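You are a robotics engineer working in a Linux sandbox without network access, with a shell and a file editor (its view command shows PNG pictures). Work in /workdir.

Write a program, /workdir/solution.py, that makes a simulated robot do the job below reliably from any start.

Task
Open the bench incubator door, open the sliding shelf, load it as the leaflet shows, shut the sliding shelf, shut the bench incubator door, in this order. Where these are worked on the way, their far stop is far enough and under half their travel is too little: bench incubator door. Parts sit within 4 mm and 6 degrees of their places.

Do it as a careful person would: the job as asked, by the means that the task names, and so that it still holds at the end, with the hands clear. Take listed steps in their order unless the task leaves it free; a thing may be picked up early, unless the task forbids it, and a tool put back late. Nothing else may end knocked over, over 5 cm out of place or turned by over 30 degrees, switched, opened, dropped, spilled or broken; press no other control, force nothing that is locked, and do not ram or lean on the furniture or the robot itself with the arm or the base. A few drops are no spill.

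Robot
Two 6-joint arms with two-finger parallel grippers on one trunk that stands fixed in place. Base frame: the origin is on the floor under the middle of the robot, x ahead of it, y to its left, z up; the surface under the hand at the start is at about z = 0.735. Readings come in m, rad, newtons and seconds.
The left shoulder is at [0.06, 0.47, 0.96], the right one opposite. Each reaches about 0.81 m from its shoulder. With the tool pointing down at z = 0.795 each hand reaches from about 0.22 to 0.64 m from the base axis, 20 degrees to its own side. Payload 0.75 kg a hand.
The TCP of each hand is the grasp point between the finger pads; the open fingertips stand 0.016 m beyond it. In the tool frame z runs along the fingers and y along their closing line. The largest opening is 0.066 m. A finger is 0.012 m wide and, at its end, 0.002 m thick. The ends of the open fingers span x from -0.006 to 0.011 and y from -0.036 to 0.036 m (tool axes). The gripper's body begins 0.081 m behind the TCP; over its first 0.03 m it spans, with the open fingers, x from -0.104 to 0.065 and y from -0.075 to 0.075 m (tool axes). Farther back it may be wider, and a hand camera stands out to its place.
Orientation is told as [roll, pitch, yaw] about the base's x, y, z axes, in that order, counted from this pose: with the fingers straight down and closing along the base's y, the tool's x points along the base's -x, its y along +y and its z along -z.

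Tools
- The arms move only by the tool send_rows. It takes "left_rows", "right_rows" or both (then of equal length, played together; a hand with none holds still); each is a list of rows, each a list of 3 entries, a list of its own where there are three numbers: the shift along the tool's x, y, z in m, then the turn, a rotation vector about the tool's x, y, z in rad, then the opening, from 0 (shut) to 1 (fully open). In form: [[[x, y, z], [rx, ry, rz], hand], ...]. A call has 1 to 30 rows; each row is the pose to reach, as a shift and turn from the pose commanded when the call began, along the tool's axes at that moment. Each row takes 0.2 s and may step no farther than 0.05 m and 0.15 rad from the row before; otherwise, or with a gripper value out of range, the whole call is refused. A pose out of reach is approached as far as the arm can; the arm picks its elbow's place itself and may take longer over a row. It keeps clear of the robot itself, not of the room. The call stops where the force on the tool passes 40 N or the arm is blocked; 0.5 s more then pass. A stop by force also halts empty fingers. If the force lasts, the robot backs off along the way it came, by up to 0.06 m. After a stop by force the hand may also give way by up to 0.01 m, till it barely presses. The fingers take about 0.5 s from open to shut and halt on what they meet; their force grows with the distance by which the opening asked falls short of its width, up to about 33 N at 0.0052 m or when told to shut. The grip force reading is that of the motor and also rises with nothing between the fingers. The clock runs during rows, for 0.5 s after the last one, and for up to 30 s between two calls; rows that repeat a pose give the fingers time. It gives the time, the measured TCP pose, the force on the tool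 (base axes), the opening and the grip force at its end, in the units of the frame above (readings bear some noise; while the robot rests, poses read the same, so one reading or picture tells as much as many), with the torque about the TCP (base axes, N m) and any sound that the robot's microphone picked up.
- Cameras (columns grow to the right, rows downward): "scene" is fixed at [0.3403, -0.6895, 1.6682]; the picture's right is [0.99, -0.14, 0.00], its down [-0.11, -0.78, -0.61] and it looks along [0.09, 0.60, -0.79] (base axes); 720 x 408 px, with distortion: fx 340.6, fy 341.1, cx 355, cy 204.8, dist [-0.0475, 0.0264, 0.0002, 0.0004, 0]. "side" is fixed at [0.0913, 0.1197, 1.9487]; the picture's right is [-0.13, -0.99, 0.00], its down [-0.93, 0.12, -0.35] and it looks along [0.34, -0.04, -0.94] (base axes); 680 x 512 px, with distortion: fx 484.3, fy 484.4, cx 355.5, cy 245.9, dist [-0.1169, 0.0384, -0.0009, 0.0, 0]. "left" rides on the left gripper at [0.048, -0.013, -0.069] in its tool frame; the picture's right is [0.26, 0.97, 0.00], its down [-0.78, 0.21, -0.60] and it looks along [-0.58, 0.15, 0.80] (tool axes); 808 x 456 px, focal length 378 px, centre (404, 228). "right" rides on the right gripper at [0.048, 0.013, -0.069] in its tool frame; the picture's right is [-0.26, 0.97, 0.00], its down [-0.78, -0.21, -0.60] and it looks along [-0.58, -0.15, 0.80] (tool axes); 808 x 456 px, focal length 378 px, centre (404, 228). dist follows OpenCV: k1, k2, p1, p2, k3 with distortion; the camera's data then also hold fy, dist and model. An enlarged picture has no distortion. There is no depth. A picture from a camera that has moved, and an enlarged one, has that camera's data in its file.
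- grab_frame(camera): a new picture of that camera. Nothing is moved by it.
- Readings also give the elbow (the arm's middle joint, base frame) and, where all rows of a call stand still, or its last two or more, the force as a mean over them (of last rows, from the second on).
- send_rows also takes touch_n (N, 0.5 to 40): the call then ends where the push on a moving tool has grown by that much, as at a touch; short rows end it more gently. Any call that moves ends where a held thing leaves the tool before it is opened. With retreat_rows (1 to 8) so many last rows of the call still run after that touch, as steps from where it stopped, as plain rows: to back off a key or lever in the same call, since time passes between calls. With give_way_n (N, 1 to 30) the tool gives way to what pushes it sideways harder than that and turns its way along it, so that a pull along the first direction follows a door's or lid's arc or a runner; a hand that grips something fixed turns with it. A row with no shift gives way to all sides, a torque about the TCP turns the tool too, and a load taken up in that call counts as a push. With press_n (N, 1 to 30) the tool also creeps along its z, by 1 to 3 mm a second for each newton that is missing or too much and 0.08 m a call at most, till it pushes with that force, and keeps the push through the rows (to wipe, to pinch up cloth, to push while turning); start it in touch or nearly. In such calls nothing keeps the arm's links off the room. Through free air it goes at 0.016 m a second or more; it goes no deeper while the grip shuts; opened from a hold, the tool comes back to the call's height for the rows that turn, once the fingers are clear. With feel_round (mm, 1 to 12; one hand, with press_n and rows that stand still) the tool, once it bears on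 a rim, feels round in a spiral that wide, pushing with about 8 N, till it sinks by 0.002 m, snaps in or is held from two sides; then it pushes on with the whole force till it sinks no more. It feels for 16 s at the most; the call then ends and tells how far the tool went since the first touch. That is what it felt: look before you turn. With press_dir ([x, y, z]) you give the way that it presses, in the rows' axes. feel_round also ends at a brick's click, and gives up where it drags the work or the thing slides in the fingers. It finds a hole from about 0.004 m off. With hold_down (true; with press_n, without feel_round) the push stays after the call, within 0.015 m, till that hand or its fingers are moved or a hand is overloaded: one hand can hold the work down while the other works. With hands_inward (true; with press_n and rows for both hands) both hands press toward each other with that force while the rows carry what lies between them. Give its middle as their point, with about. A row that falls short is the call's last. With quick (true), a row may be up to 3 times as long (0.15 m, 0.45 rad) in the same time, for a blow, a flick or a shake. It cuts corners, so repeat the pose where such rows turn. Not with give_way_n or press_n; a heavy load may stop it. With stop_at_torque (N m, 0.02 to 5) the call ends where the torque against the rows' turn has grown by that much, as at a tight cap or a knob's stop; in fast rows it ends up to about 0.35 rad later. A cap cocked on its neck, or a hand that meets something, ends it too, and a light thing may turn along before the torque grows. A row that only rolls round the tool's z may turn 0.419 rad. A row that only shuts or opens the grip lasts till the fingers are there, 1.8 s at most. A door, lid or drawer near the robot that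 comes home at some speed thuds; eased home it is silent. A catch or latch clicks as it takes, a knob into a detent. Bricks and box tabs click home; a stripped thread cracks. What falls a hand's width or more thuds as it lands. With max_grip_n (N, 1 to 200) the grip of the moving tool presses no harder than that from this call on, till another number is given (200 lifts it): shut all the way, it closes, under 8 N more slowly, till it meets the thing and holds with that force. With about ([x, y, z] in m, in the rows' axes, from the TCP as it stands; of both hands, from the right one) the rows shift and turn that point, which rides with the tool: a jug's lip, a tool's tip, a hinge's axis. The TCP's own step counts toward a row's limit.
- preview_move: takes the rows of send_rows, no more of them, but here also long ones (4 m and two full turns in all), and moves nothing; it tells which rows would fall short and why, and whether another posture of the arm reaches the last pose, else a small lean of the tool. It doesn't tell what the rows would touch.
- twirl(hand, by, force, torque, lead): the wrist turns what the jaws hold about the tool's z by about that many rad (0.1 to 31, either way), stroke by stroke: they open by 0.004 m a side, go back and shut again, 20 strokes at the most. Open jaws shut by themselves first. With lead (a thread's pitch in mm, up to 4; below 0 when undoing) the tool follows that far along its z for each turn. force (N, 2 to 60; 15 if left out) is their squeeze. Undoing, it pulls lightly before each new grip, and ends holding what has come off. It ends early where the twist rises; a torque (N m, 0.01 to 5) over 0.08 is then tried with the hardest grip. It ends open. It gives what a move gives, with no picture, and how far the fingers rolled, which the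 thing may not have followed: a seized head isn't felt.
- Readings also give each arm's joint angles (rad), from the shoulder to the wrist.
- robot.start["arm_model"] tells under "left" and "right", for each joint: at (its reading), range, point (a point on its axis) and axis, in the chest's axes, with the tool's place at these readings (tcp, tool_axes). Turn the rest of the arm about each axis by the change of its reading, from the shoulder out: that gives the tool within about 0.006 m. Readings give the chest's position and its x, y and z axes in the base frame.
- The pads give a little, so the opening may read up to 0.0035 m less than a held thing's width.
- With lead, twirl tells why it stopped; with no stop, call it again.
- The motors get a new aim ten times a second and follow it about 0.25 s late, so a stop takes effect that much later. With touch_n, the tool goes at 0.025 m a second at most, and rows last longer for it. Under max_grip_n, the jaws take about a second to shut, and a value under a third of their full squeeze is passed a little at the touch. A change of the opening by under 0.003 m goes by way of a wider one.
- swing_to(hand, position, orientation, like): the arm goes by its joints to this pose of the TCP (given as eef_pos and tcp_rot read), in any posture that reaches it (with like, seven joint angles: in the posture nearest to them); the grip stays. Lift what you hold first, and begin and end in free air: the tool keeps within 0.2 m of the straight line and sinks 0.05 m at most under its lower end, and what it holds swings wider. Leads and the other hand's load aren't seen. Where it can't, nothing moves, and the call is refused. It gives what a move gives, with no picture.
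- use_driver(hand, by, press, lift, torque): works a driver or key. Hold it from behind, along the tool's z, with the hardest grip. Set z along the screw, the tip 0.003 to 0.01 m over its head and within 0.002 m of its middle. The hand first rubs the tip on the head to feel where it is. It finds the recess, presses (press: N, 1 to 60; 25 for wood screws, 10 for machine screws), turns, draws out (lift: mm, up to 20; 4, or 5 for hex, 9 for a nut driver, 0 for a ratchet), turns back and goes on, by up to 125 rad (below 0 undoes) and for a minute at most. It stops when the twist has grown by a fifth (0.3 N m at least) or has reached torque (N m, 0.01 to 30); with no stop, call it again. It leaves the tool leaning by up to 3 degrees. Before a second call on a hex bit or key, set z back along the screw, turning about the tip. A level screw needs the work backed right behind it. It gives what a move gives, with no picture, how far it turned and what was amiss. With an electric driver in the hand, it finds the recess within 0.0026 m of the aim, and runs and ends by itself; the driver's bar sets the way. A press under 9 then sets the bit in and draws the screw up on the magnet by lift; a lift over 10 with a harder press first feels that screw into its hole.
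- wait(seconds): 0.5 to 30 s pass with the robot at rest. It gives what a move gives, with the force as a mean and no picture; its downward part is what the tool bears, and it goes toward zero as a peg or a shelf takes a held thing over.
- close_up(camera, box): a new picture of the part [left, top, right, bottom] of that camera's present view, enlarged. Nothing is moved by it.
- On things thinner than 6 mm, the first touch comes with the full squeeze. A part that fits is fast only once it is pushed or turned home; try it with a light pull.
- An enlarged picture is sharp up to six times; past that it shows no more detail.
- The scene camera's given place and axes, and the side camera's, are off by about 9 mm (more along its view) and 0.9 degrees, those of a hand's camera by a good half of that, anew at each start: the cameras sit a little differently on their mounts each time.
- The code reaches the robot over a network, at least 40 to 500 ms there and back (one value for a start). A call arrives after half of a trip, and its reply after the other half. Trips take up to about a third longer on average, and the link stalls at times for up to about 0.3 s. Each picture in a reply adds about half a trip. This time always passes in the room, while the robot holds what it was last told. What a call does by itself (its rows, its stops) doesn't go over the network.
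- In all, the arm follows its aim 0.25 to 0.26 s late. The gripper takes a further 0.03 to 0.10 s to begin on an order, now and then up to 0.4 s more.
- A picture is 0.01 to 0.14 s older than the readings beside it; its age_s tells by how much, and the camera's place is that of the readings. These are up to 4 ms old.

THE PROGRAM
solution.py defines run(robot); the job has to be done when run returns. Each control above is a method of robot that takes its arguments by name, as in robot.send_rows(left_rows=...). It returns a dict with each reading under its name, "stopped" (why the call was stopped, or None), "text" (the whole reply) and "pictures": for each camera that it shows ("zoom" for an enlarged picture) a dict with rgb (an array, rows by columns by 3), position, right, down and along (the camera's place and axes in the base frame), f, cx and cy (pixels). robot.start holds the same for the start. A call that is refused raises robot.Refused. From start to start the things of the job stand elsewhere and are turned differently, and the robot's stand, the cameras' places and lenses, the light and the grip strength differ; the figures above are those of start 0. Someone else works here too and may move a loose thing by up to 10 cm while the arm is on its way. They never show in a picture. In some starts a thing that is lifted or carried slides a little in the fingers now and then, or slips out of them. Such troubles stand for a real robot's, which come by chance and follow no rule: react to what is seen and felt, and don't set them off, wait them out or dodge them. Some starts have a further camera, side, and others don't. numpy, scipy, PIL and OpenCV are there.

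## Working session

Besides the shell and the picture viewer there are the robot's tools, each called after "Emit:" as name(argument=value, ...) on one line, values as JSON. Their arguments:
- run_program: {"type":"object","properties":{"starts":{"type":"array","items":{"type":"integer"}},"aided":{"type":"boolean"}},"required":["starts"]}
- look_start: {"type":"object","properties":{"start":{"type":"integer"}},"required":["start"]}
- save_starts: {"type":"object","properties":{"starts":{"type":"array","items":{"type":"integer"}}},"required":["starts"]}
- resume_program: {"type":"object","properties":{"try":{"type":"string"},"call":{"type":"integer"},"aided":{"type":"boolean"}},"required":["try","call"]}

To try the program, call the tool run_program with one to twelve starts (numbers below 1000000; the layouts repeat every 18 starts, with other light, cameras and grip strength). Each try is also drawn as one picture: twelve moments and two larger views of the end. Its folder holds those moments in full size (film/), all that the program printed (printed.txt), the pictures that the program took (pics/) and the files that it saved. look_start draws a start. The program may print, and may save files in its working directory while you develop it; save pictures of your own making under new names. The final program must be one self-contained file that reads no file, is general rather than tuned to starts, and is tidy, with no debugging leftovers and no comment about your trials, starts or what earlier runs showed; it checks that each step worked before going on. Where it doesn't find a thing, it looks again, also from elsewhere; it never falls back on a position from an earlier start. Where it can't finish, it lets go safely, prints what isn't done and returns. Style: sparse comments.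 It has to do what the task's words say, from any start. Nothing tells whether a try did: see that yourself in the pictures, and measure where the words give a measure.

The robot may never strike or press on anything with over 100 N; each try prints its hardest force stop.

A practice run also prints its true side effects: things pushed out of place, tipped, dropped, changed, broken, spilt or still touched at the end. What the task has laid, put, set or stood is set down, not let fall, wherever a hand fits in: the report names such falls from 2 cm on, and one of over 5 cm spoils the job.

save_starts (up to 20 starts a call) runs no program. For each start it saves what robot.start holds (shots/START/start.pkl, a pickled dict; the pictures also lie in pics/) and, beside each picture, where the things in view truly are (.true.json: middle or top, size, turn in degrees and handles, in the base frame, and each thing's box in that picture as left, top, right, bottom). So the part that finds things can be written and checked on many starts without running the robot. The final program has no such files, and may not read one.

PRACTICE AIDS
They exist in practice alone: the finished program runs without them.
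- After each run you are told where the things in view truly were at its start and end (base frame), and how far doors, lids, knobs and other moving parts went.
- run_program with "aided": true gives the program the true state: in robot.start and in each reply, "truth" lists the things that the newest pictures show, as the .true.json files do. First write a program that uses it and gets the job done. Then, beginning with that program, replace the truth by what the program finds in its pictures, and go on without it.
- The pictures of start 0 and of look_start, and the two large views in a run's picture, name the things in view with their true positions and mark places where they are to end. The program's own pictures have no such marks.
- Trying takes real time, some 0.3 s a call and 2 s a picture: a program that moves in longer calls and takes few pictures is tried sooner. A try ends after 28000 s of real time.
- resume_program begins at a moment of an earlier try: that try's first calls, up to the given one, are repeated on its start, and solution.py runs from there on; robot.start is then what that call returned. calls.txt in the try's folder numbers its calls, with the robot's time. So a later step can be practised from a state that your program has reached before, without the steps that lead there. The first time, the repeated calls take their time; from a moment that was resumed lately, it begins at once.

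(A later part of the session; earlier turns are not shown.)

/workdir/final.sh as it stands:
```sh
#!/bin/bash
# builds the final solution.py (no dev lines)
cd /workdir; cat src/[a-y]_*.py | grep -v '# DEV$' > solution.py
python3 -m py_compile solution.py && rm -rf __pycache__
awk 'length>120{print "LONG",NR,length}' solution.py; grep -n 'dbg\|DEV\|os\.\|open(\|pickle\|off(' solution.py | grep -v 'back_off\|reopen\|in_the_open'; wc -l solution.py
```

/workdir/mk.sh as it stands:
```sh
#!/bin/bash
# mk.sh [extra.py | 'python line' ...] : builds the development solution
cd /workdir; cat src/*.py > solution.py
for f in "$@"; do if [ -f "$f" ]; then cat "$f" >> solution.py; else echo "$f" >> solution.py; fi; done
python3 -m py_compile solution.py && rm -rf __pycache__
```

```bash
cd /workdir && cat src/i_job.py
```

```text
# ---------------------------------------------------------------- the job

SURVEY = ((0.33, 0.99, 1.2, 0.15), (0.29, 1.04, 0.1, -0.4), (0.26, 0.95, -0.4, 0.0),
          (0.37, 1.04, -1.4, -0.15), (0.42, 1.05, -2.7, 0.15))
DOOR_HOLD = flat(-0.047, 0.31, 0.179) @ pose(DOWN) @ flat(-PAD)
SHELF_HOLD = flat(-0.108, 0.031, 0.0245) @ pose(about(1, -0.9) @ DOWN) @ flat(-PAD, 0, -0.008)
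RELAY_AREA = block((-310, -150), (-170, 200), (0, 16))
SEARCH_PLACES = np.array(list(itertools.product((0.3, 0.48), np.arange(-0.5, 0.6, 0.18))))


def take_stock(shots):
    cabinet = find_cabinet(shots)
    if cabinet is None:
        raise Retry("the incubator was not found")
    bench = Bench(cabinet)
    for kind, count in STOCK.items():
        fits = spot(kind, shots, TABLE + kind.raised, bench.furniture(), most=count + 1)
        fits.sort(key=lambda fit: -fit.support)
        dbg('found', kind.name, [(round(float(f.score), 2), round(float(f.support), 2)) for f in fits])  # DEV
        if len(fits) < count or fits[count - 1].support < GOOD_FIT:
            raise Retry(f"not every {kind.name} was found")
        bench.things += [Thing(kind, fit.frame) for fit in fits[:count]]
    return bench


class Job:
    def __init__(self, robot):
        link = Link(robot)
        self.hands = self.left, self.right = Hand(link, "left"), Hand(link, "right")
        self.left.other, self.right.other = self.right, self.left
        self.bench, self.seats = None, leaflet()
        self.sweep_rows = itertools.cycle(np.add.outer([0.01, -0.06, -0.025], 0.14 * np.arange(4)))
        self.loader, self.drawn = self.left, SHELF_ENOUGH

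    def sweep(self):
        """Pictures from all over the bench, each time from other places."""
        shots, rows = [], next(self.sweep_rows)
        self.right.follow(self.right.angles(self.right.rest), 0.045)
        for hand in self.hands:
            for row, y in enumerate(rows):
                for x, z, yaw, lean in SURVEY[::(-1) ** (row + 1)]:
                    q = hand.angles(flat(x, hand.side * y, z, hand.side * (yaw + 0.2 * row - 0.3))
                                    @ pose(about(1, lean) @ DOWN))
                    if hand.allows(q, 0.04):
                        hand.follow(q, 0.045)
                        shots.append(hand.look())
            hand.follow(hand.angles(hand.rest), 0.045)
        return shots

    def survey(self):
        shots = self.sweep()
        calibration = Calibration(self.hands, shots)
        bench = take_stock(shots)
        calibration.level([(thing.kind.edges, thing.frame, TABLE + thing.kind.raised) for thing in bench.things],
                          bench.furniture())
        bench = take_stock(shots)
        flasks = join(*[thing.solid for thing in bench.things if thing.kind.raised]).reshape(-1, 3) * 1000
        bench.tray = block(*np.c_[flasks.min(0) - 20, flasks.max(0) + 20][:2], (0, flasks[:, 2].min()))
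        self.bench = self.left.bench = self.right.bench = bench

    def swing_door(self, hand, angles):
        """Lead the door by its handle through these angles, till it stays behind or its catch has taken."""
        bench = self.bench
        hand.opening = 0.036
        hold = bench.door_at(bench.angle) @ DOOR_HOLD
        hand.travel(shifted(hold, 0.06 * UP))
        hand.reach(hold)
        hand.grip(0)
        start, clicks = bench.angle - bench.bearing(hand.tool), hand.link.clicks
        try:
            if not 0.008 < hand.gap < 0.015:
                raise Retry("the grip missed the door's handle")
            for before, angle in itertools.pairwise([bench.angle, *angles]):
                arc = [bench.door_at(step) @ DOOR_HOLD for step in np.linspace(before, angle, 12)[1:]]
                hand.follow(hand.angles(arc), 0.012)
                dbg('   door', np.degrees([angle, start + bench.bearing(hand.tool)]), hand.force)  # DEV
                lag = (angle - start - bench.bearing(hand.tool)) * np.sign(angle - before)
                if (lag > 0.013 and angle != angles[0]) or (hand.link.clicks > clicks and angle < 0.003):
                    break
        finally:
            bench.angle = start + bench.bearing(hand.tool)
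            hand.release(0.036, 0.05)
            self.see_door(hand)

    def see_door(self, hand):
        bench = self.bench
        frame = bench.door_at(bench.angle)
        for shot in itertools.islice(hand.views(carry(frame, DOOR_EDGES[DOOR_EDGES[:, 0, 1] > 0.2, 0])), 3):
            fit = Fit(DOOR_EDGES, frame, [shot], [0, 0, 0, 0, 0, 0.06], bench.solids())
            dbg('   see door', round(fit.support, 2), fit.count, np.degrees([bench.angle, bench.angle + fit.change[5]]), moving())  # DEV
            if fit.support > GOOD_FIT:
                bench.angle += fit.change[5]
                return

    def halfway(self):
        """The angle of the door at which its handle is as near to one arm as to the other."""
        return min(np.linspace(0.3, 1.2, 30), key=lambda angle: abs((self.bench.door_at(angle) @ DOOR_HOLD)[1, 3]))

    def bring_door(self, angles):
        """Swing the door to these angles, each arm doing its own part of the way."""
        halfway, way = self.halfway(), 1 if angles[0] > 1.2 else -1
        first, second = self.hands[::way]
        if (halfway - self.bench.angle) * way > 0.1:
            self.swing_door(first, [halfway])
        if abs(angles[0] - halfway) > 0.1:
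            self.swing_door(second, angles)

    def open_door(self):
        self.bring_door(np.radians(np.arange(78, 96, 0.7)))
        if self.bench.angle < DOOR_ENOUGH:
            raise Retry("the door is not open far enough")

    def shut_door(self):
        if self.bench.angle > DOOR_SHUT:
            self.bring_door(np.radians(np.arange(1.5, -3, -0.7)))
        if self.bench.angle > DOOR_SHUT:
            raise Retry("the door is not shut")

    def slide_shelf(self, places):
        """Lead the shelf by its handle through these places, till it meets a stop. Tells whether it did."""
        bench, hand = self.bench, self.left
        self.hand_shelf_to(hand)
        hand.opening = 0.03
        hold = bench.deck @ SHELF_HOLD
        hand.travel(hold @ flat(z=-0.05))
        hand.reach(hold)
        hand.grip(0)
        start, forces, lags = hand.tool[0, 3], [], []
        try:
            if not 0.005 < hand.gap < 0.013:
                raise Retry("the grip missed the shelf's handle")
            for place in places:
                hand.line(bench.deck @ flat(bench.out - place) @ SHELF_HOLD, 0.008)
                forces.append(hand.force)
                lags.append(hand.tool[0, 3] + place)
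                dbg('   shelf', place, bench.out + start - hand.tool[0, 3], hand.force)  # DEV
                if norm(forces[-1] - forces[0]) > 8.5 and abs(lags[-1] - lags[0]) > 0.002:
                    return True
            return False
        finally:
            bench.slide(bench.deck @ flat(hand.tool[0, 3] - start))
            hand.release(0.03, 0.045)
            self.see_shelf()

    def see_shelf(self):
        bench, spread = self.bench, [0.012, 0.005, 0.004, 0, 0, 0.012]
        if bench.out < 0.05:
            return
        shots = list(itertools.islice(self.loader.views(carry(bench.deck, SHELF_EDGES[::20, 0] + 0.002 * UP)), 3))
        if not bench.refit_shelf(shots, spread):
            bench.refit_shelf(shots, spread, np.arange(-0.016, bench.out + 0.008, 0.016))

    def hand_shelf_to(self, hand):
        """The arms differ by a few millimetres, so the one that works at the shelf measures it itself."""
        if hand is not self.loader:
            self.loader = hand
            self.see_shelf()

    def open_shelf(self):
        for enough in (SHELF_ENOUGH, SHELF_ENOUGH - 0.008):
            self.slide_shelf(SHELF_OUT + np.array([-0.008, -0.003, 0.001]))
            if self.bench.out > enough:
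                self.drawn = self.bench.out
                return
        raise Retry("the shelf is not out far enough")

    def shut_shelf(self):
        for enough in (0.0025, 0.005):
            if self.slide_shelf(np.arange(0.006, -0.02, -0.001)) and self.bench.out < enough:
                return
        raise Retry("the shelf is not shut")

    def loose(self, *kinds):
        return [thing for kind in kinds for thing in self.bench.things if thing.kind is kind and not thing.seated]

    def carry_out(self, move):
        say(move)  # DEV
        if move.cost > TOUCHING:
            raise Retry(f"there is no way to move the {move.thing.kind.name}")
        if move.spot is None or move.spot[2, 3] > TABLE + 0.04:
            self.hand_shelf_to(move.arm)
        move.arm.pick(move.thing, move.grasp)
        if move.spot is not None:
            move.arm.set_down(move.spot)
            self.seek_lost()

    def goal_of(self, thing, bench):
        return next(seat for seat in self.seats if seat.kind is thing.kind and not seat.filled).goal(bench)

    def make_room(self):
        """Move aside what the open door and shelf would cover, unless that is easier once the door is open."""
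        bench, later = self.bench, self.bench.opened(SHELF_OUT)
        keep_clear = join(later.fittings(), carry(bench.cabinet, RELAY_AREA))
        self.tidy()
        for thing in [thing for thing in self.loose(*STOCK) if not bench.on_shelf(thing)] * 2:
            goal = self.goal_of(thing, later)
            if (in_the_open(thing.kind, thing.frame[None], keep_clear)[0]
                    and (thing.kind.raised or Router(self.hands, thing, goal, later, later).here.min() < 40)):
                continue
            move, put_off = (Router(self.hands, thing, goal, now, later, keep_clear).relay()
                             for now in (bench, bench.opened(0)))
            if move.cost < min(TOUCHING, put_off.cost + 20):
                self.carry_out(move)
            elif put_off.cost < TOUCHING:
                keep_clear = join(keep_clear, carry(put_off.spot, thing.kind.solid))

    def next_move(self, seat):
        """The best carry toward filling a seat. What lies astray on the shelf is dealt with first."""
        bench = self.bench
        astray = [thing for thing in self.loose(*STOCK) if bench.on_shelf(thing)]
        for thing in astray:
            if thing.kind is not seat.kind:
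                return Router(self.hands, thing, self.goal_of(thing, bench), bench, bench).relay()
        if astray and seat.kind is PAN:
            return Move(0, astray[0], (self.left, PAN_PINCH))
        routers = [Router(self.hands, thing, seat.goal(bench), bench, bench)
                   for thing in astray or self.loose(seat.kind)]
        move = min((router.direct() for router in routers), key=lambda move: move.cost)
        if seat.kind is PAN:
            move.spot = seat.goal(bench)
        if move.cost > min(TOUCHING, routers[0].there.min() + 40):
            move = min([move] + [router.relay() for router in routers], key=lambda move: move.cost)
        return move

    def uncover(self, thing):
        """Take away what keeps the hands from a thing: shelf, door, or else its nearest neighbour."""
        bench = self.bench
        ways = ((0.055, DOOR_OPEN), (0.055, self.halfway()), (0.025, 0.3))
        costs = [Router(self.hands, thing, thing.frame, bench.opened(*way), bench).here.min() for way in ways]
        dbg('   UNCOVER', thing.kind.name, costs)  # DEV
        neighbours = [other for other in self.loose(*STOCK) if other is not thing]
        if min(costs) < TOUCHING:
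            out, angle = ways[np.argmin(costs + np.array([0, 30, 60]))]
            self.slide_shelf([out])
            if angle < DOOR_OPEN:
                self.bring_door([angle])
        elif neighbours:
            other = min(neighbours, key=lambda other: clearance(other.solid[None], thing.solid, 0.2)[0])
            around = carry(thing.frame, block((-130, 130), (-130, 130), (0, 16)))
            self.carry_out(Router(self.hands, other, self.goal_of(other, bench), bench, bench, around).relay())

    def tidy(self):
        """Find what is lost, and stand up what has fallen over."""
        for _ in range(8):
            self.seek_lost()
            thing = next((thing for thing in self.bench.things if thing.fallen), None)
            if thing is None:
                return
            move = Router(self.hands, thing, self.goal_of(thing, self.bench), self.bench, self.bench).righting()
            if move.cost > TOUCHING:
                self.uncover(thing)
            else:
                self.carry_out(move)
        raise Mishap(f"the {thing.kind.name} cannot be stood up again")

    def reopen(self):
        self.tidy()
        if self.bench.angle < DOOR_ENOUGH:
            self.make_room()
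            self.open_door()
        if self.bench.out < self.drawn - 0.007:
            self.make_room()
            self.open_shelf()

    def fill(self, seat):
        for _ in range(10):
            self.reopen()
            if self.check(seat):
                return
            self.reopen()
            move = self.next_move(seat)
            if move.cost > TOUCHING and not self.bench.on_shelf(move.thing):
                self.uncover(move.thing)
                continue
            self.carry_out(move)
            if move.spot is None:
                hand, frame = move.arm, move.arm.suited(seat.frame(self.bench))
                if seat.kind is PAN:
                    self.thread_pan(frame)
                else:
                    hand.bring(frame, seat.depth + HOVER)
                hand.insert(frame, seat.depth)
        raise Mishap(f"the {seat.kind.name} does not get into its place")

    def review(self):
        """The wells are shallow, so the dishes are looked at once more when everything is loaded."""
        for seat in self.seats:
            if seat.kind is DISH:
                self.fill(seat)

    def thread_pan(self, frame):
        """Take the pinched pan, just above the guides, behind the posts to its seat."""
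        hand, deck = self.left, self.bench.deck
        start = flat(*hand.thing.frame[:2, 3], deck[2, 3], yaw_of(hand.thing.frame))
        for stop in [start, *[stop for stop in deck @ PAN_WAY[1:] if stop[1, 3] < start[1, 3] + 0.03], frame]:
            for _ in range(3):
                hand.reach(hand.holding_at(stop, 0.019), 0.003)
                hand.see_load()
                if carry(hand.tool, hand.load)[..., 2].min() > deck[2, 3] + 0.014:
                    break
            else:
                raise Retry("the pan hangs too low")

    def check(self, seat):
        """Look whether the thing that is at a seat sits in it."""
        bench = self.bench
        for thing in bench.things:
            if thing.kind is seat.kind and norm((thing.frame - seat.frame(bench))[:3, 3]) < 0.012:
                views, shots = self.loader.views(thing.points, thing), []
                for _ in range(2):
                    shots += itertools.islice(views, 2)
                    bench.refit_shelf(shots, [0.006, 0, 0.004, 0, 0, 0])
                    fit = thing.kind.fit_leaning(thing.frame, shots, bench.solids(thing))
                    dbg('    check', round(fit.support, 2), fit.count, fit.change * 1e3)  # DEV
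                    thing.lost = fit.support < POOR_FIT
                    if not thing.lost:
                        thing.frame = shifted(fit.frame, -bench.seen_high * UP)
                    if seat.takes(thing, bench):
                        return True
        return False

    def seek_lost(self):
        for thing in self.bench.things * 2:
            if thing.lost:
                self.seek(thing)

    def seek(self, thing):
        """Look for a thing, first where it was last and then all over the bench."""
        bench, kind, last = self.bench, thing.kind, thing.frame[:2, 3]
        others = join(*[other.solid for other in bench.things if not other.lost])
        blockers, taken = join(bench.furniture(), others), join(bench.fittings(), others)
        for place in [last, *sorted(SEARCH_PLACES, key=lambda place: norm(place - last))] * 2:
            hand = self.left if place[1] > bench.cabinet[1, 3] - 0.12 else self.right
            points = np.c_[circle(0.05, *place, 12), np.full(12, TABLE + 0.03)]
            shots = list(itertools.islice(hand.views(np.vstack([points, points + 0.07 * UP]), thing, (0.24, 0.3)), 4))
            for shot, other in itertools.product(shots, bench.things):
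                if other.kind is kind and not other.lost and shot.shows(other.points).any():
                    shot.blank(other.points)
            fits = sightings(kind, shots, blockers, place + [[-0.16], [0.16]])
            fits = [fit for fit in fits if fit.support > GOOD_FIT and fit.count > 80
                    and clearance(carry(fit.frame, kind.solid)[None], taken)[0] > -0.005]
            dbg('   SEEK', kind.name, place * 1e3, len(shots), [(f.frame[:3, 3] * 1e3, round(float(f.support), 2), f.count, off(kind, f.frame)) for f in fits])  # DEV
            if fits:
                thing.frame, thing.lost = max(fits, key=lambda fit: fit.support * fit.count ** 0.7).frame, False
                return
        raise Mishap(f"the {kind.name} cannot be found")

    def clear_hands(self):
        for hand in self.hands:
            hand.recover()
        for hand in self.hands:
            hand.park()

    def give_up(self):
        if self.bench and self.insist(self.clear_hands):
            for hand in self.hands:
                with contextlib.suppress(Retry):
                    hand.let_go()

    def steps(self):
        return [("looking over the bench", self.survey), ("making room for the door", self.make_room),
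                ("opening the door", self.open_door), ("making room for the shelf", self.make_room),
                ("opening the shelf", self.open_shelf),
                *[(f"loading part {number} ({seat.kind.name})", functools.partial(self.fill, seat))
                  for number, seat in enumerate(self.seats, 1)],
                ("checking the dishes", self.review), ("shutting the shelf", self.shut_shelf),
                ("shutting the door", self.shut_door), ("clearing the hands", self.clear_hands)]

    def insist(self, step):
        """Do a step, getting clear and starting afresh after each mishap. Returns the last one if it never works."""
        mishap = None
        for _ in range(7):
            try:
                if mishap and self.bench:
                    for hand in self.hands:
                        hand.recover()
                    self.see_shelf()
                return step()
            except (Retry, np.linalg.LinAlgError) as latest:
                mishap = latest
                dbg('!!!! RETRY', mishap)  # DEV
            except Mishap as latest:
                return latest
        return mishap


def run(robot):
    job = Job(robot)
    steps = job.steps()
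    steps = restore(job, steps)  # DEV
    for number, (name, step) in enumerate(steps):
        checkpoint(job, name)  # DEV
        mishap = job.insist(step)
        if mishap:
            job.give_up()
            print(f"Stopped while {name}: {mishap}. Not done:", ", ".join(name for name, _ in steps[number:]))
            return
```

```bash
cd /workdir && cat src/h_hand.py
```

```text
# ---------------------------------------------------------------- handling

HOVER = 0.006
GAZES = np.array([about(2, yaw) @ about(1, lean) @ about(0, roll) @ DOWN for yaw in np.arange(16) * np.pi / 8
                  for lean in (-0.7, -0.35, 0, 0.3, 0.6) for roll in (-0.35, 0, 0.35)])


class Hand(Arm):
    """An arm that knows the bench and handles the things on it."""

    def __init__(self, link, name):
        super().__init__(link, name)
        self.rest = flat(0.27, self.side * 0.45, 1.05) @ pose(DOWN)
        self.bench = self.other = self.thing = self.held = self.grasp = None

    @property
    def load(self):
        return carry(self.held, self.thing.kind.solid) if self.thing else join()

    @property
    def width(self):
        return self.grasp.width if self.thing else self.opening

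    @property
    def world(self):
        return self.bench.solids(self.thing)

    def park(self):
        if norm((self.tool - self.rest)[:3, 3]) > 0.02:
            self.travel(self.rest)

    def travel(self, tool):
        if tool is not self.rest:
            self.other.park()
        self.trim = np.zeros(6)
        up, pace = (tool[2, :3], 0.03) if self.thing else (None, 0.04)
        for leg in Roadmap(self, [self.aimed, self.angles(tool)], self.width, self.world, self.load, up).legs():
            self.follow(leg[1:], pace)

    def clear_of(self, tool, length):
        return way_out(self, tool, self.width, self.world, length, self.load)

    def back_off(self, length):
        self.line(self.clear_of(self.forward(self.aimed), length), 0.012)

    def views(self, points, without=None, distances=(0.17, 0.22, 0.28)):
        """Pictures of these points, each from another side."""
        sight = carry(self.mount, np.outer(distances, unit(np.array([0, -0.3, 1]))))
        tools = np.concatenate([pose(GAZES, points.mean(0) - GAZES @ reach) for reach in sight])
        tools = tools[hazard(self, tools, SPAN, self.world, roomy=0.03) < 1]
        blockers, sights = self.bench.solids(without), (tools @ self.mount)[:, :3, 3] - points.mean(0)
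        shown = np.array([copy.copy(self.open_shot).stand(tool).shows(points, blockers).mean() for tool in tools])
        merit = shown + 0.7 * unit(sights)[:, 2] - norm(sights) + RANDOM.normal(0, 0.02, len(tools))
        while (shown > 0.15).any():
            effort = norm((self.angles(tools) - self.aimed) * LEVERS)
            best = np.argmax(merit - 0.4 * effort + (shown > 0.15) * 100)
            self.travel(tools[best])
            if self.opening < SPAN:
                self.grip(SPAN)
            yield self.watch()
            shown[best] = 0
            merit -= 0.5 * np.exp(-(norm(unit(sights) - unit(sights[best])) / 0.4) ** 2)

    def watch(self):
        """Take a picture, and note which of the things that it should show are gone."""
        shot = self.look()
        blockers = carry(shot.tool, self.load)
        for thing in self.bench.things:
            if thing is not self.thing and not thing.seated and not thing.lost:
                thing.lost = self.bench.misses(thing, shot, blockers)
        return shot

    def find_again(self, thing):
        """Look at a thing where it is believed to be."""
        for shot in itertools.islice(self.views(thing.points, thing), 3):
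            if self.bench.refit(thing, [shot], 0.008):
                return shot
        thing.lost = True
        raise Retry(f"the {thing.kind.name} is not where it was")

    def reach(self, tool, tolerance=0.002):
        self.line(tool, 0.012)
        for _ in range(3):
            dbg('      reach', (self.tool - tool)[:3, 3] * 1e3)  # DEV
            if norm((self.tool - tool)[:3, 3]) < tolerance:
                return
            self.correct()
        if norm((self.tool - tool)[:3, 3]) > 0.006:
            raise Retry(f"something is in the way of the {self.name} hand")

    def approach(self, thing, grasp):
        """Bring the open hand close to a thing, and see that it is still there."""
        for _ in range(2):
            shots, kind = [self.find_again(thing)], thing.kind
            costs = hold_costs(kind, [(self, grasp)], thing.frame, self.bench.solids(thing))
            thing.frame, self.opening = thing.frame @ kind.turns[costs.argmin()], grasp.wide
            self.travel(self.clear_of(thing.frame @ grasp.tool, 0.035))
            shots.append(self.watch())
            if thing.lost:
                raise Retry(f"the {kind.name} has moved")
            if self.bench.fit(thing, shots[1:], 0.003).support > POOR_FIT + 0.05:
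                break
        self.bench.refit(thing, shots, 0.003)

    def pick(self, thing, grasp):
        self.approach(thing, grasp)
        kind, world, hold = thing.kind, self.bench.solids(thing), grasp.tool
        thing.lost = True
        self.reach(thing.frame @ hold)
        self.grip(0)
        dbg('    gripped', kind.name, self.gap, grasp.width)  # DEV
        if not grasp.holds(self.gap):
            self.grip(grasp.wide)
            raise Retry(f"the grip missed the {kind.name}")
        slip = inverse(self.tool) @ thing.frame @ hold
        self.held = twist(np.r_[slip[:3, 3] * [1, 0, 1], rotvec(slip[:3, :3]) * [0, 1, 0]]) @ inverse(hold)
        self.thing, self.grasp, thing.lost = thing, grasp, False
        self.trim, self.aimed = np.zeros(6), self.q
        if self.bench.on_shelf(thing):
            self.line(shifted(self.tool, max(depth_of(kind, thing.frame, world) + 0.004, 0.02) * UP), 0.008)
        else:
            self.back_off(0.025)
        self.see_load()

    def see_load(self):
        """Measure how the thing lies between the fingers."""
        if not self.grasp.holds(self.gap):
            raise Retry(f"the {self.thing.kind.name} slipped out")
        shot = self.watch()
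        fit = self.grasp.fit(self.thing.kind, shot, self.held, self.world)
        dbg('    load', self.thing.kind.name, round(fit.support, 2), fit.count, fit.change * 1e3, self.gap, off(self.thing.kind, fit.frame))  # DEV
        if fit.support > GOOD_FIT:
            self.held = inverse(shot.tool) @ fit.frame

    def suited(self, frames):
        """That one of the frames, in any of the load's equal turns, which gives the hand most room."""
        frames = (frames[..., None, :, :] @ self.thing.kind.turns).reshape(-1, 4, 4)
        costs = hazard(self, frames @ inverse(self.held), self.grasp.ajar, self.world)
        return frames[np.argmin(costs + 10 * norm((frames - self.tool)[:, :3, 3]))]

    def bring(self, frame, height):
        """Carry the load to where a short straight move leads to this height above a frame."""
        near = self.clear_of(self.holding_at(frame, height), 0.025)
        self.back_off(0.02)
        self.travel(near)
        self.see_load()

    def holding_at(self, frame, lift=0.0):
        tool = shifted(frame @ inverse(self.held), lift * UP)
        q = self.angles(tool)
        if not self.allows(q, 0.06) or clearance(arm_solids(self, q[None], self.width), self.world)[0] < -0.002:
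            raise Retry(f"the hand has no room to set the {self.thing.kind.name} down as it is held")
        return tool

    def above(self, frame):
        return (self.tool - frame @ inverse(self.held))[2, 3]

    def set_down(self, frames, leeway=0.011):
        thing, frame = self.thing, self.suited(frames)
        height = depth_of(thing.kind, frame, self.world) + 0.002
        self.bring(frame, height)
        self.line(self.holding_at(frame, height), 0.008)
        for press in (0.001, 0.003):
            self.line(self.holding_at(frame, -press), 0.005)
            if self.above(frame) < 0.001:
                break
        dbg('    down', self.above(frame) * 1e3)  # DEV
        if self.above(frame) > leeway:
            raise Retry(f"the {thing.kind.name} met something on its way down")
        if frame[2, 3] < TABLE + 0.04:
            self.held = inverse(self.tool) @ shifted(self.tool @ self.held, -self.above(frame) * UP)
        self.release(self.grasp.wide, 0.035)
        thing.frame[:3, :3] = about(2, yaw_of(thing.frame @ inverse(frame))) @ frame[:3, :3]

    def highest(self, frame, held):
        """How far the load is above a frame, with what it has given way in the fingers since it was held so."""
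        self.see_load()
        rise = carry(self.tool @ (self.held - held), self.thing.kind.solid)[..., 2].max()
        dbg('    highest', (self.tool @ held - frame)[:3, 3] * 1e3, rise * 1e3)  # DEV
        return (self.tool - frame @ inverse(held))[2, 3] + rise

    def insert(self, middle, depth):
        """Lower the load, which is just above its seat, between guides of this depth."""
        mouth = max(depth - 0.003, 0.6 * depth)
        for x, y in ((0, 0), (0, 0), (-1, 0), (1, 0), (0, 1), (0, -1)):
            frame = flat(0.0014 * x, 0.0014 * y) @ middle
            self.reach(self.holding_at(frame, depth + HOVER), 0.003)
            self.see_load()
            if norm(rotvec((inverse(self.tool) @ self.holding_at(frame))[:3, :3])) > 0.03:
                self.reach(self.holding_at(frame, depth + HOVER), 0.003)
            held = self.held
            self.aim(self.holding_at(frame, depth - 0.001), held[:3, 3])
            self.dip(self.holding_at(frame, max(depth - 0.01, -0.003))[2, 3])
            height = self.highest(frame, held)
            if height > mouth and depth < 0.0073:
                self.stir()
                height = self.highest(frame, held)
            if 0.0025 < height < mouth:
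                self.line(self.holding_at(frame, -0.002), 0.008)
                height = self.highest(frame, held)
            if height < np.clip(mouth, 0.0036, 0.004 + 0.1 * depth):
                return self.release(self.grasp.ajar, 0.035 + depth)
        raise Retry(f"the {self.thing.kind.name} does not go into its place")

    def release(self, opening, length):
        self.relax()
        if self.thing:
            self.thing.frame, self.thing = self.tool @ self.held, None
        self.grip(opening)
        self.back_off(length)

    def recover(self):
        """Get clear after a mishap, and set down what is still in the hand."""
        self.trim = np.zeros(6)
        self.relax()
        if self.thing and not self.grasp.holds(self.gap):
            self.thing.lost = True
            self.release(self.grasp.ajar, 0.03)
        elif self.thing:
            self.back_off(0.03)
            self.see_load()
            kind = self.thing.kind
            lie = max(kind.lies, key=lambda lie: from_above(kind, lie, inverse(self.held)))
            self.set_down(free_spots(kind, join(self.world, carry(self.tool, self.load)), lie, self.bench.tray), 0.022)
        elif clearance(arm_solids(self, self.q[None], self.width), self.world)[0] < ROOMY:
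            self.back_off(0.035)

    def let_go(self):
        """Lower the load where it is, till something bears it, and release it."""
        if self.thing:
            with contextlib.suppress(Retry):
                while (self.tool - self.forward(self.aimed))[2, 3] < 0.005:
                    self.line(shifted(self.forward(self.aimed), -0.004 * UP))
            self.release(self.grasp.ajar, 0.04)
```

```bash
cd /workdir && cat src/z_dev.py; cat lg; ./final.sh; df -h /workdir | tail -1; du -sh runs; ls runs | tr '\n' ' '
```

```text
import glob, os, pickle, time, traceback
_run = run
def wrap(angle, period=2 * np.pi): return (angle + period / 2) % period - period / 2
_DBG = []
_S = dict(base=0, step=0, truth=[], job=None, t=0)
def dbg(*a):
    with open('dbg.txt', 'a') as f, np.printoptions(precision=1, suppress=True, linewidth=200, legacy='1.25'):
        print(f'[{_S["base"] + len(_DBG)}]', *[round(float(x), 4) if isinstance(x, float) else x for x in a], file=f)
def _to_truth():
    c = _S['job'].bench.cabinet
    return flat(0.51, round(c[1, 3] / 0.05) * 0.05, c[2, 3]) @ inverse(c)
def off(kind, frame):
    if not _S['truth'] or not _S['job'].bench: return ''
    F = _to_truth() @ frame
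    if kind is None:
        o = [t['now'] for t in _S['truth'] if t['name'] == 'sliding shelf']
        return (F[:3, 3] - [0.6287 - o[0], round(F[1, 3] / 0.05) * 0.05, 0.823]) * 1e3 if o else ''
    T = [t for t in _S['truth'] if 'size' in t and 'centre' in t and t['name'].split()[-1] == kind.name.split()[-1]]
    if not T: return ''
    P = kind.solid.reshape(-1, 3); c = carry(F, (P.min(0) + P.max(0)) / 2); t = min(T, key=lambda t: norm(c - t['centre']))
    yaw = np.radians(t['yaw'] + 90 * (kind.name[-5:] in ('flask', 'rrier')))
    return f"{((c - t['centre']) * 1e3).round(1).tolist()} {0 if kind.round else np.degrees(wrap(yaw_of(F) - yaw, np.pi)):.1f}deg tilt{t['tilt']}"
def moving(): return [t['now'] for t in _S['truth'] if 'now' in t]
def say(m): dbg('  MOVE', m.thing.kind.name, m.arm.name, round(m.cost), m.grasp.args, m.thing.frame[:2, 3] * 1e3, None if m.spot is None else (m.spot[:2, 3] * 1e3, round(float(yaw_of(m.spot)), 2)))
def checkpoint(job, name):
    job.left.link.call('wait', seconds=0.5)
    dbg('==== STEP', _S['step'], name, 't', _S['t'], 'cpu', round(time.process_time()))
    b = job.bench
    if b:
        pickle.dump({a.name: (a.offsets, a.mount, a.given_mount) for a in job.hands}, open('cal.pkl', 'wb'))
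        pickle.dump(dict(step=_S['step'], bench={k: v for k, v in vars(b).items() if k != 'things'}, things=[(t.kind.name, t.frame) for t in b.things],
                         seats=[int(np.argmin([norm((t.frame - s.frame(b))[:3, 3]) + (t.kind is not s.kind) for t in b.things])) if s.filled else None for s in job.seats], loader=job.loader.name, drawn=job.drawn,
                         hands=[{k: getattr(h, k) for k in ('offsets', 'mount', 'given_mount', 'opening')} for h in job.hands], start=_S['start']),
                    open(f'state_{_S["base"] + len(_DBG)}_{_S["t"]}.pkl', 'wb'))
    _S['step'] += 1
def restore(job, steps):
    _S['job'] = job; st = _S.get('state')
    if st:
        b = job.bench = job.left.bench = job.right.bench = Bench(st['bench']['cabinet']); vars(b).update(st['bench'])
        b.things = [Thing({k.name: k for k in STOCK}[n], f) for n, f in st['things']]
        for s, i in zip(job.seats, st['seats']):
            if i is not None: s.takes(b.things[i], b)
        job.loader = getattr(job, st.get('loader', 'left')); job.drawn = st.get('drawn', job.drawn)
        job.left.link.call('wait', seconds=0.5)
        for h, v in zip(job.hands, st['hands']): vars(h).update(v); h.aimed = h.q; h.open_shot = h.look()
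        _S['step'] = st['step']
    steps = steps[_S['step']:globals().get('LAST_STEP')]
    return experiment(job, steps) or [] if 'experiment' in globals() else steps
def _strip(r):
    r = dict(r); r['pictures'] = {c: {a: b for a, b in p.items() if a != 'rgb'} for c, p in r.get('pictures', {}).items()}
    return r
class _Spy:
    def __init__(s, robot):
        s._r = robot; s.start = robot.start; s.Refused = robot.Refused; s.last = _strip(robot.start)
        if robot.start.get('time_s', 1) > 0:
            f = min(sorted(glob.glob('/workdir/runs/*_' + os.getcwd().split('_')[-1] + '/state_*.pkl'))[::-1], key=lambda f: abs(float(f[:-4].split('_')[-1]) - robot.start['time_s']))
            _S['base'] = int(f.split('_')[-2]); _S['state'] = pickle.load(open(f, 'rb')); s.start = _S['state']['start']; dbg('resumed', f, robot.start['time_s'])
        _S['start'] = _strip(s.start)
    def __getattr__(s, name):
        def f(**k):
            try: r = getattr(s._r, name)(**k)
            except s.Refused as e:
                _DBG.append(dict(name=name, args=k, reply={'pictures': {}}, read=s.last)); dbg('REFUSED', name, e); raise
            if 'time_s' in r: s.last = _strip(r); _S['t'] = r['time_s']
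            if r.get('truth'): _S['truth'] = r['truth']
            _DBG.append(dict(name=name, args=k, reply=_strip(r), read=s.last))
            odd = [l for l in r['text'].split('\n') if not l.startswith(('time_s', 'left_', 'right_', 'chest', 'left joints', 'right joints', 'taken', 'head pan', 'stops so far')) and 'times; it has' not in l]
            if odd: dbg('REPLY', odd)
            return r
        return f
def run(robot):
    try: _run(_Spy(robot)); checkpoint(_S['job'], 'END')
    except Exception:
        dbg(traceback.format_exc()); print("CRASH")
    finally:
        dbg('cpu', time.process_time(), 'MB', __import__('resource').getrusage(0).ru_maxrss // 1024)
        pickle.dump((_S['start'], _DBG), open('log.pkl', 'wb'))
#!/bin/bash
# lg RUNDIR : compact log
grep -v '^  File\|^    [a-z~^]\|^Traceback\|^      *[~^]' /workdir/runs/$1/dbg.txt | sed 's/  */ /g; s/array//g; s/\[ /[/g; s/ \]/]/g'
2023 solution.py
/dev/vda        252G  7.9G   74G  10% /
5.6G	runs
004_start0 004_start10 004_start6 005_start13 005_start2 005_start4 006_start4 007_start4 008_start4 009_start4 010_start4 011_start4 012_start4 013_start4 014_start4 015_start13 015_start2 015_start4 015_start7 016_start4 017_start4 018_start0 018_start17 018_start4 018_start6 019_start17 019_start4 019_start6 020_start4 021_start4 022_start4 023_start0 023_start1 023_start2 023_start3 023_start5 023_start7 023_start8 023_start9 024_start1 024_start10 024_start11 024_start12 024_start13 024_start14 024_start2 024_start3 024_start6 024_start8 025_start1 025_start2 025_start3 025_start6 026_start20 026_start22 026_start24 026_start26 026_start33 026_start34 026_start35 026_start36 026_start41 026_start43 027_start2 028_start108 028_start109 028_start110 028_start111 028_start116 028_start117 028_start118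 028_start119 028_start120 028_start121 028_start122 028_start123 
```

```bash
cd /workdir && ./mk.sh && rm -rf exp/src_029 && cp -r src exp/src_029
```

```text
(no output)
```

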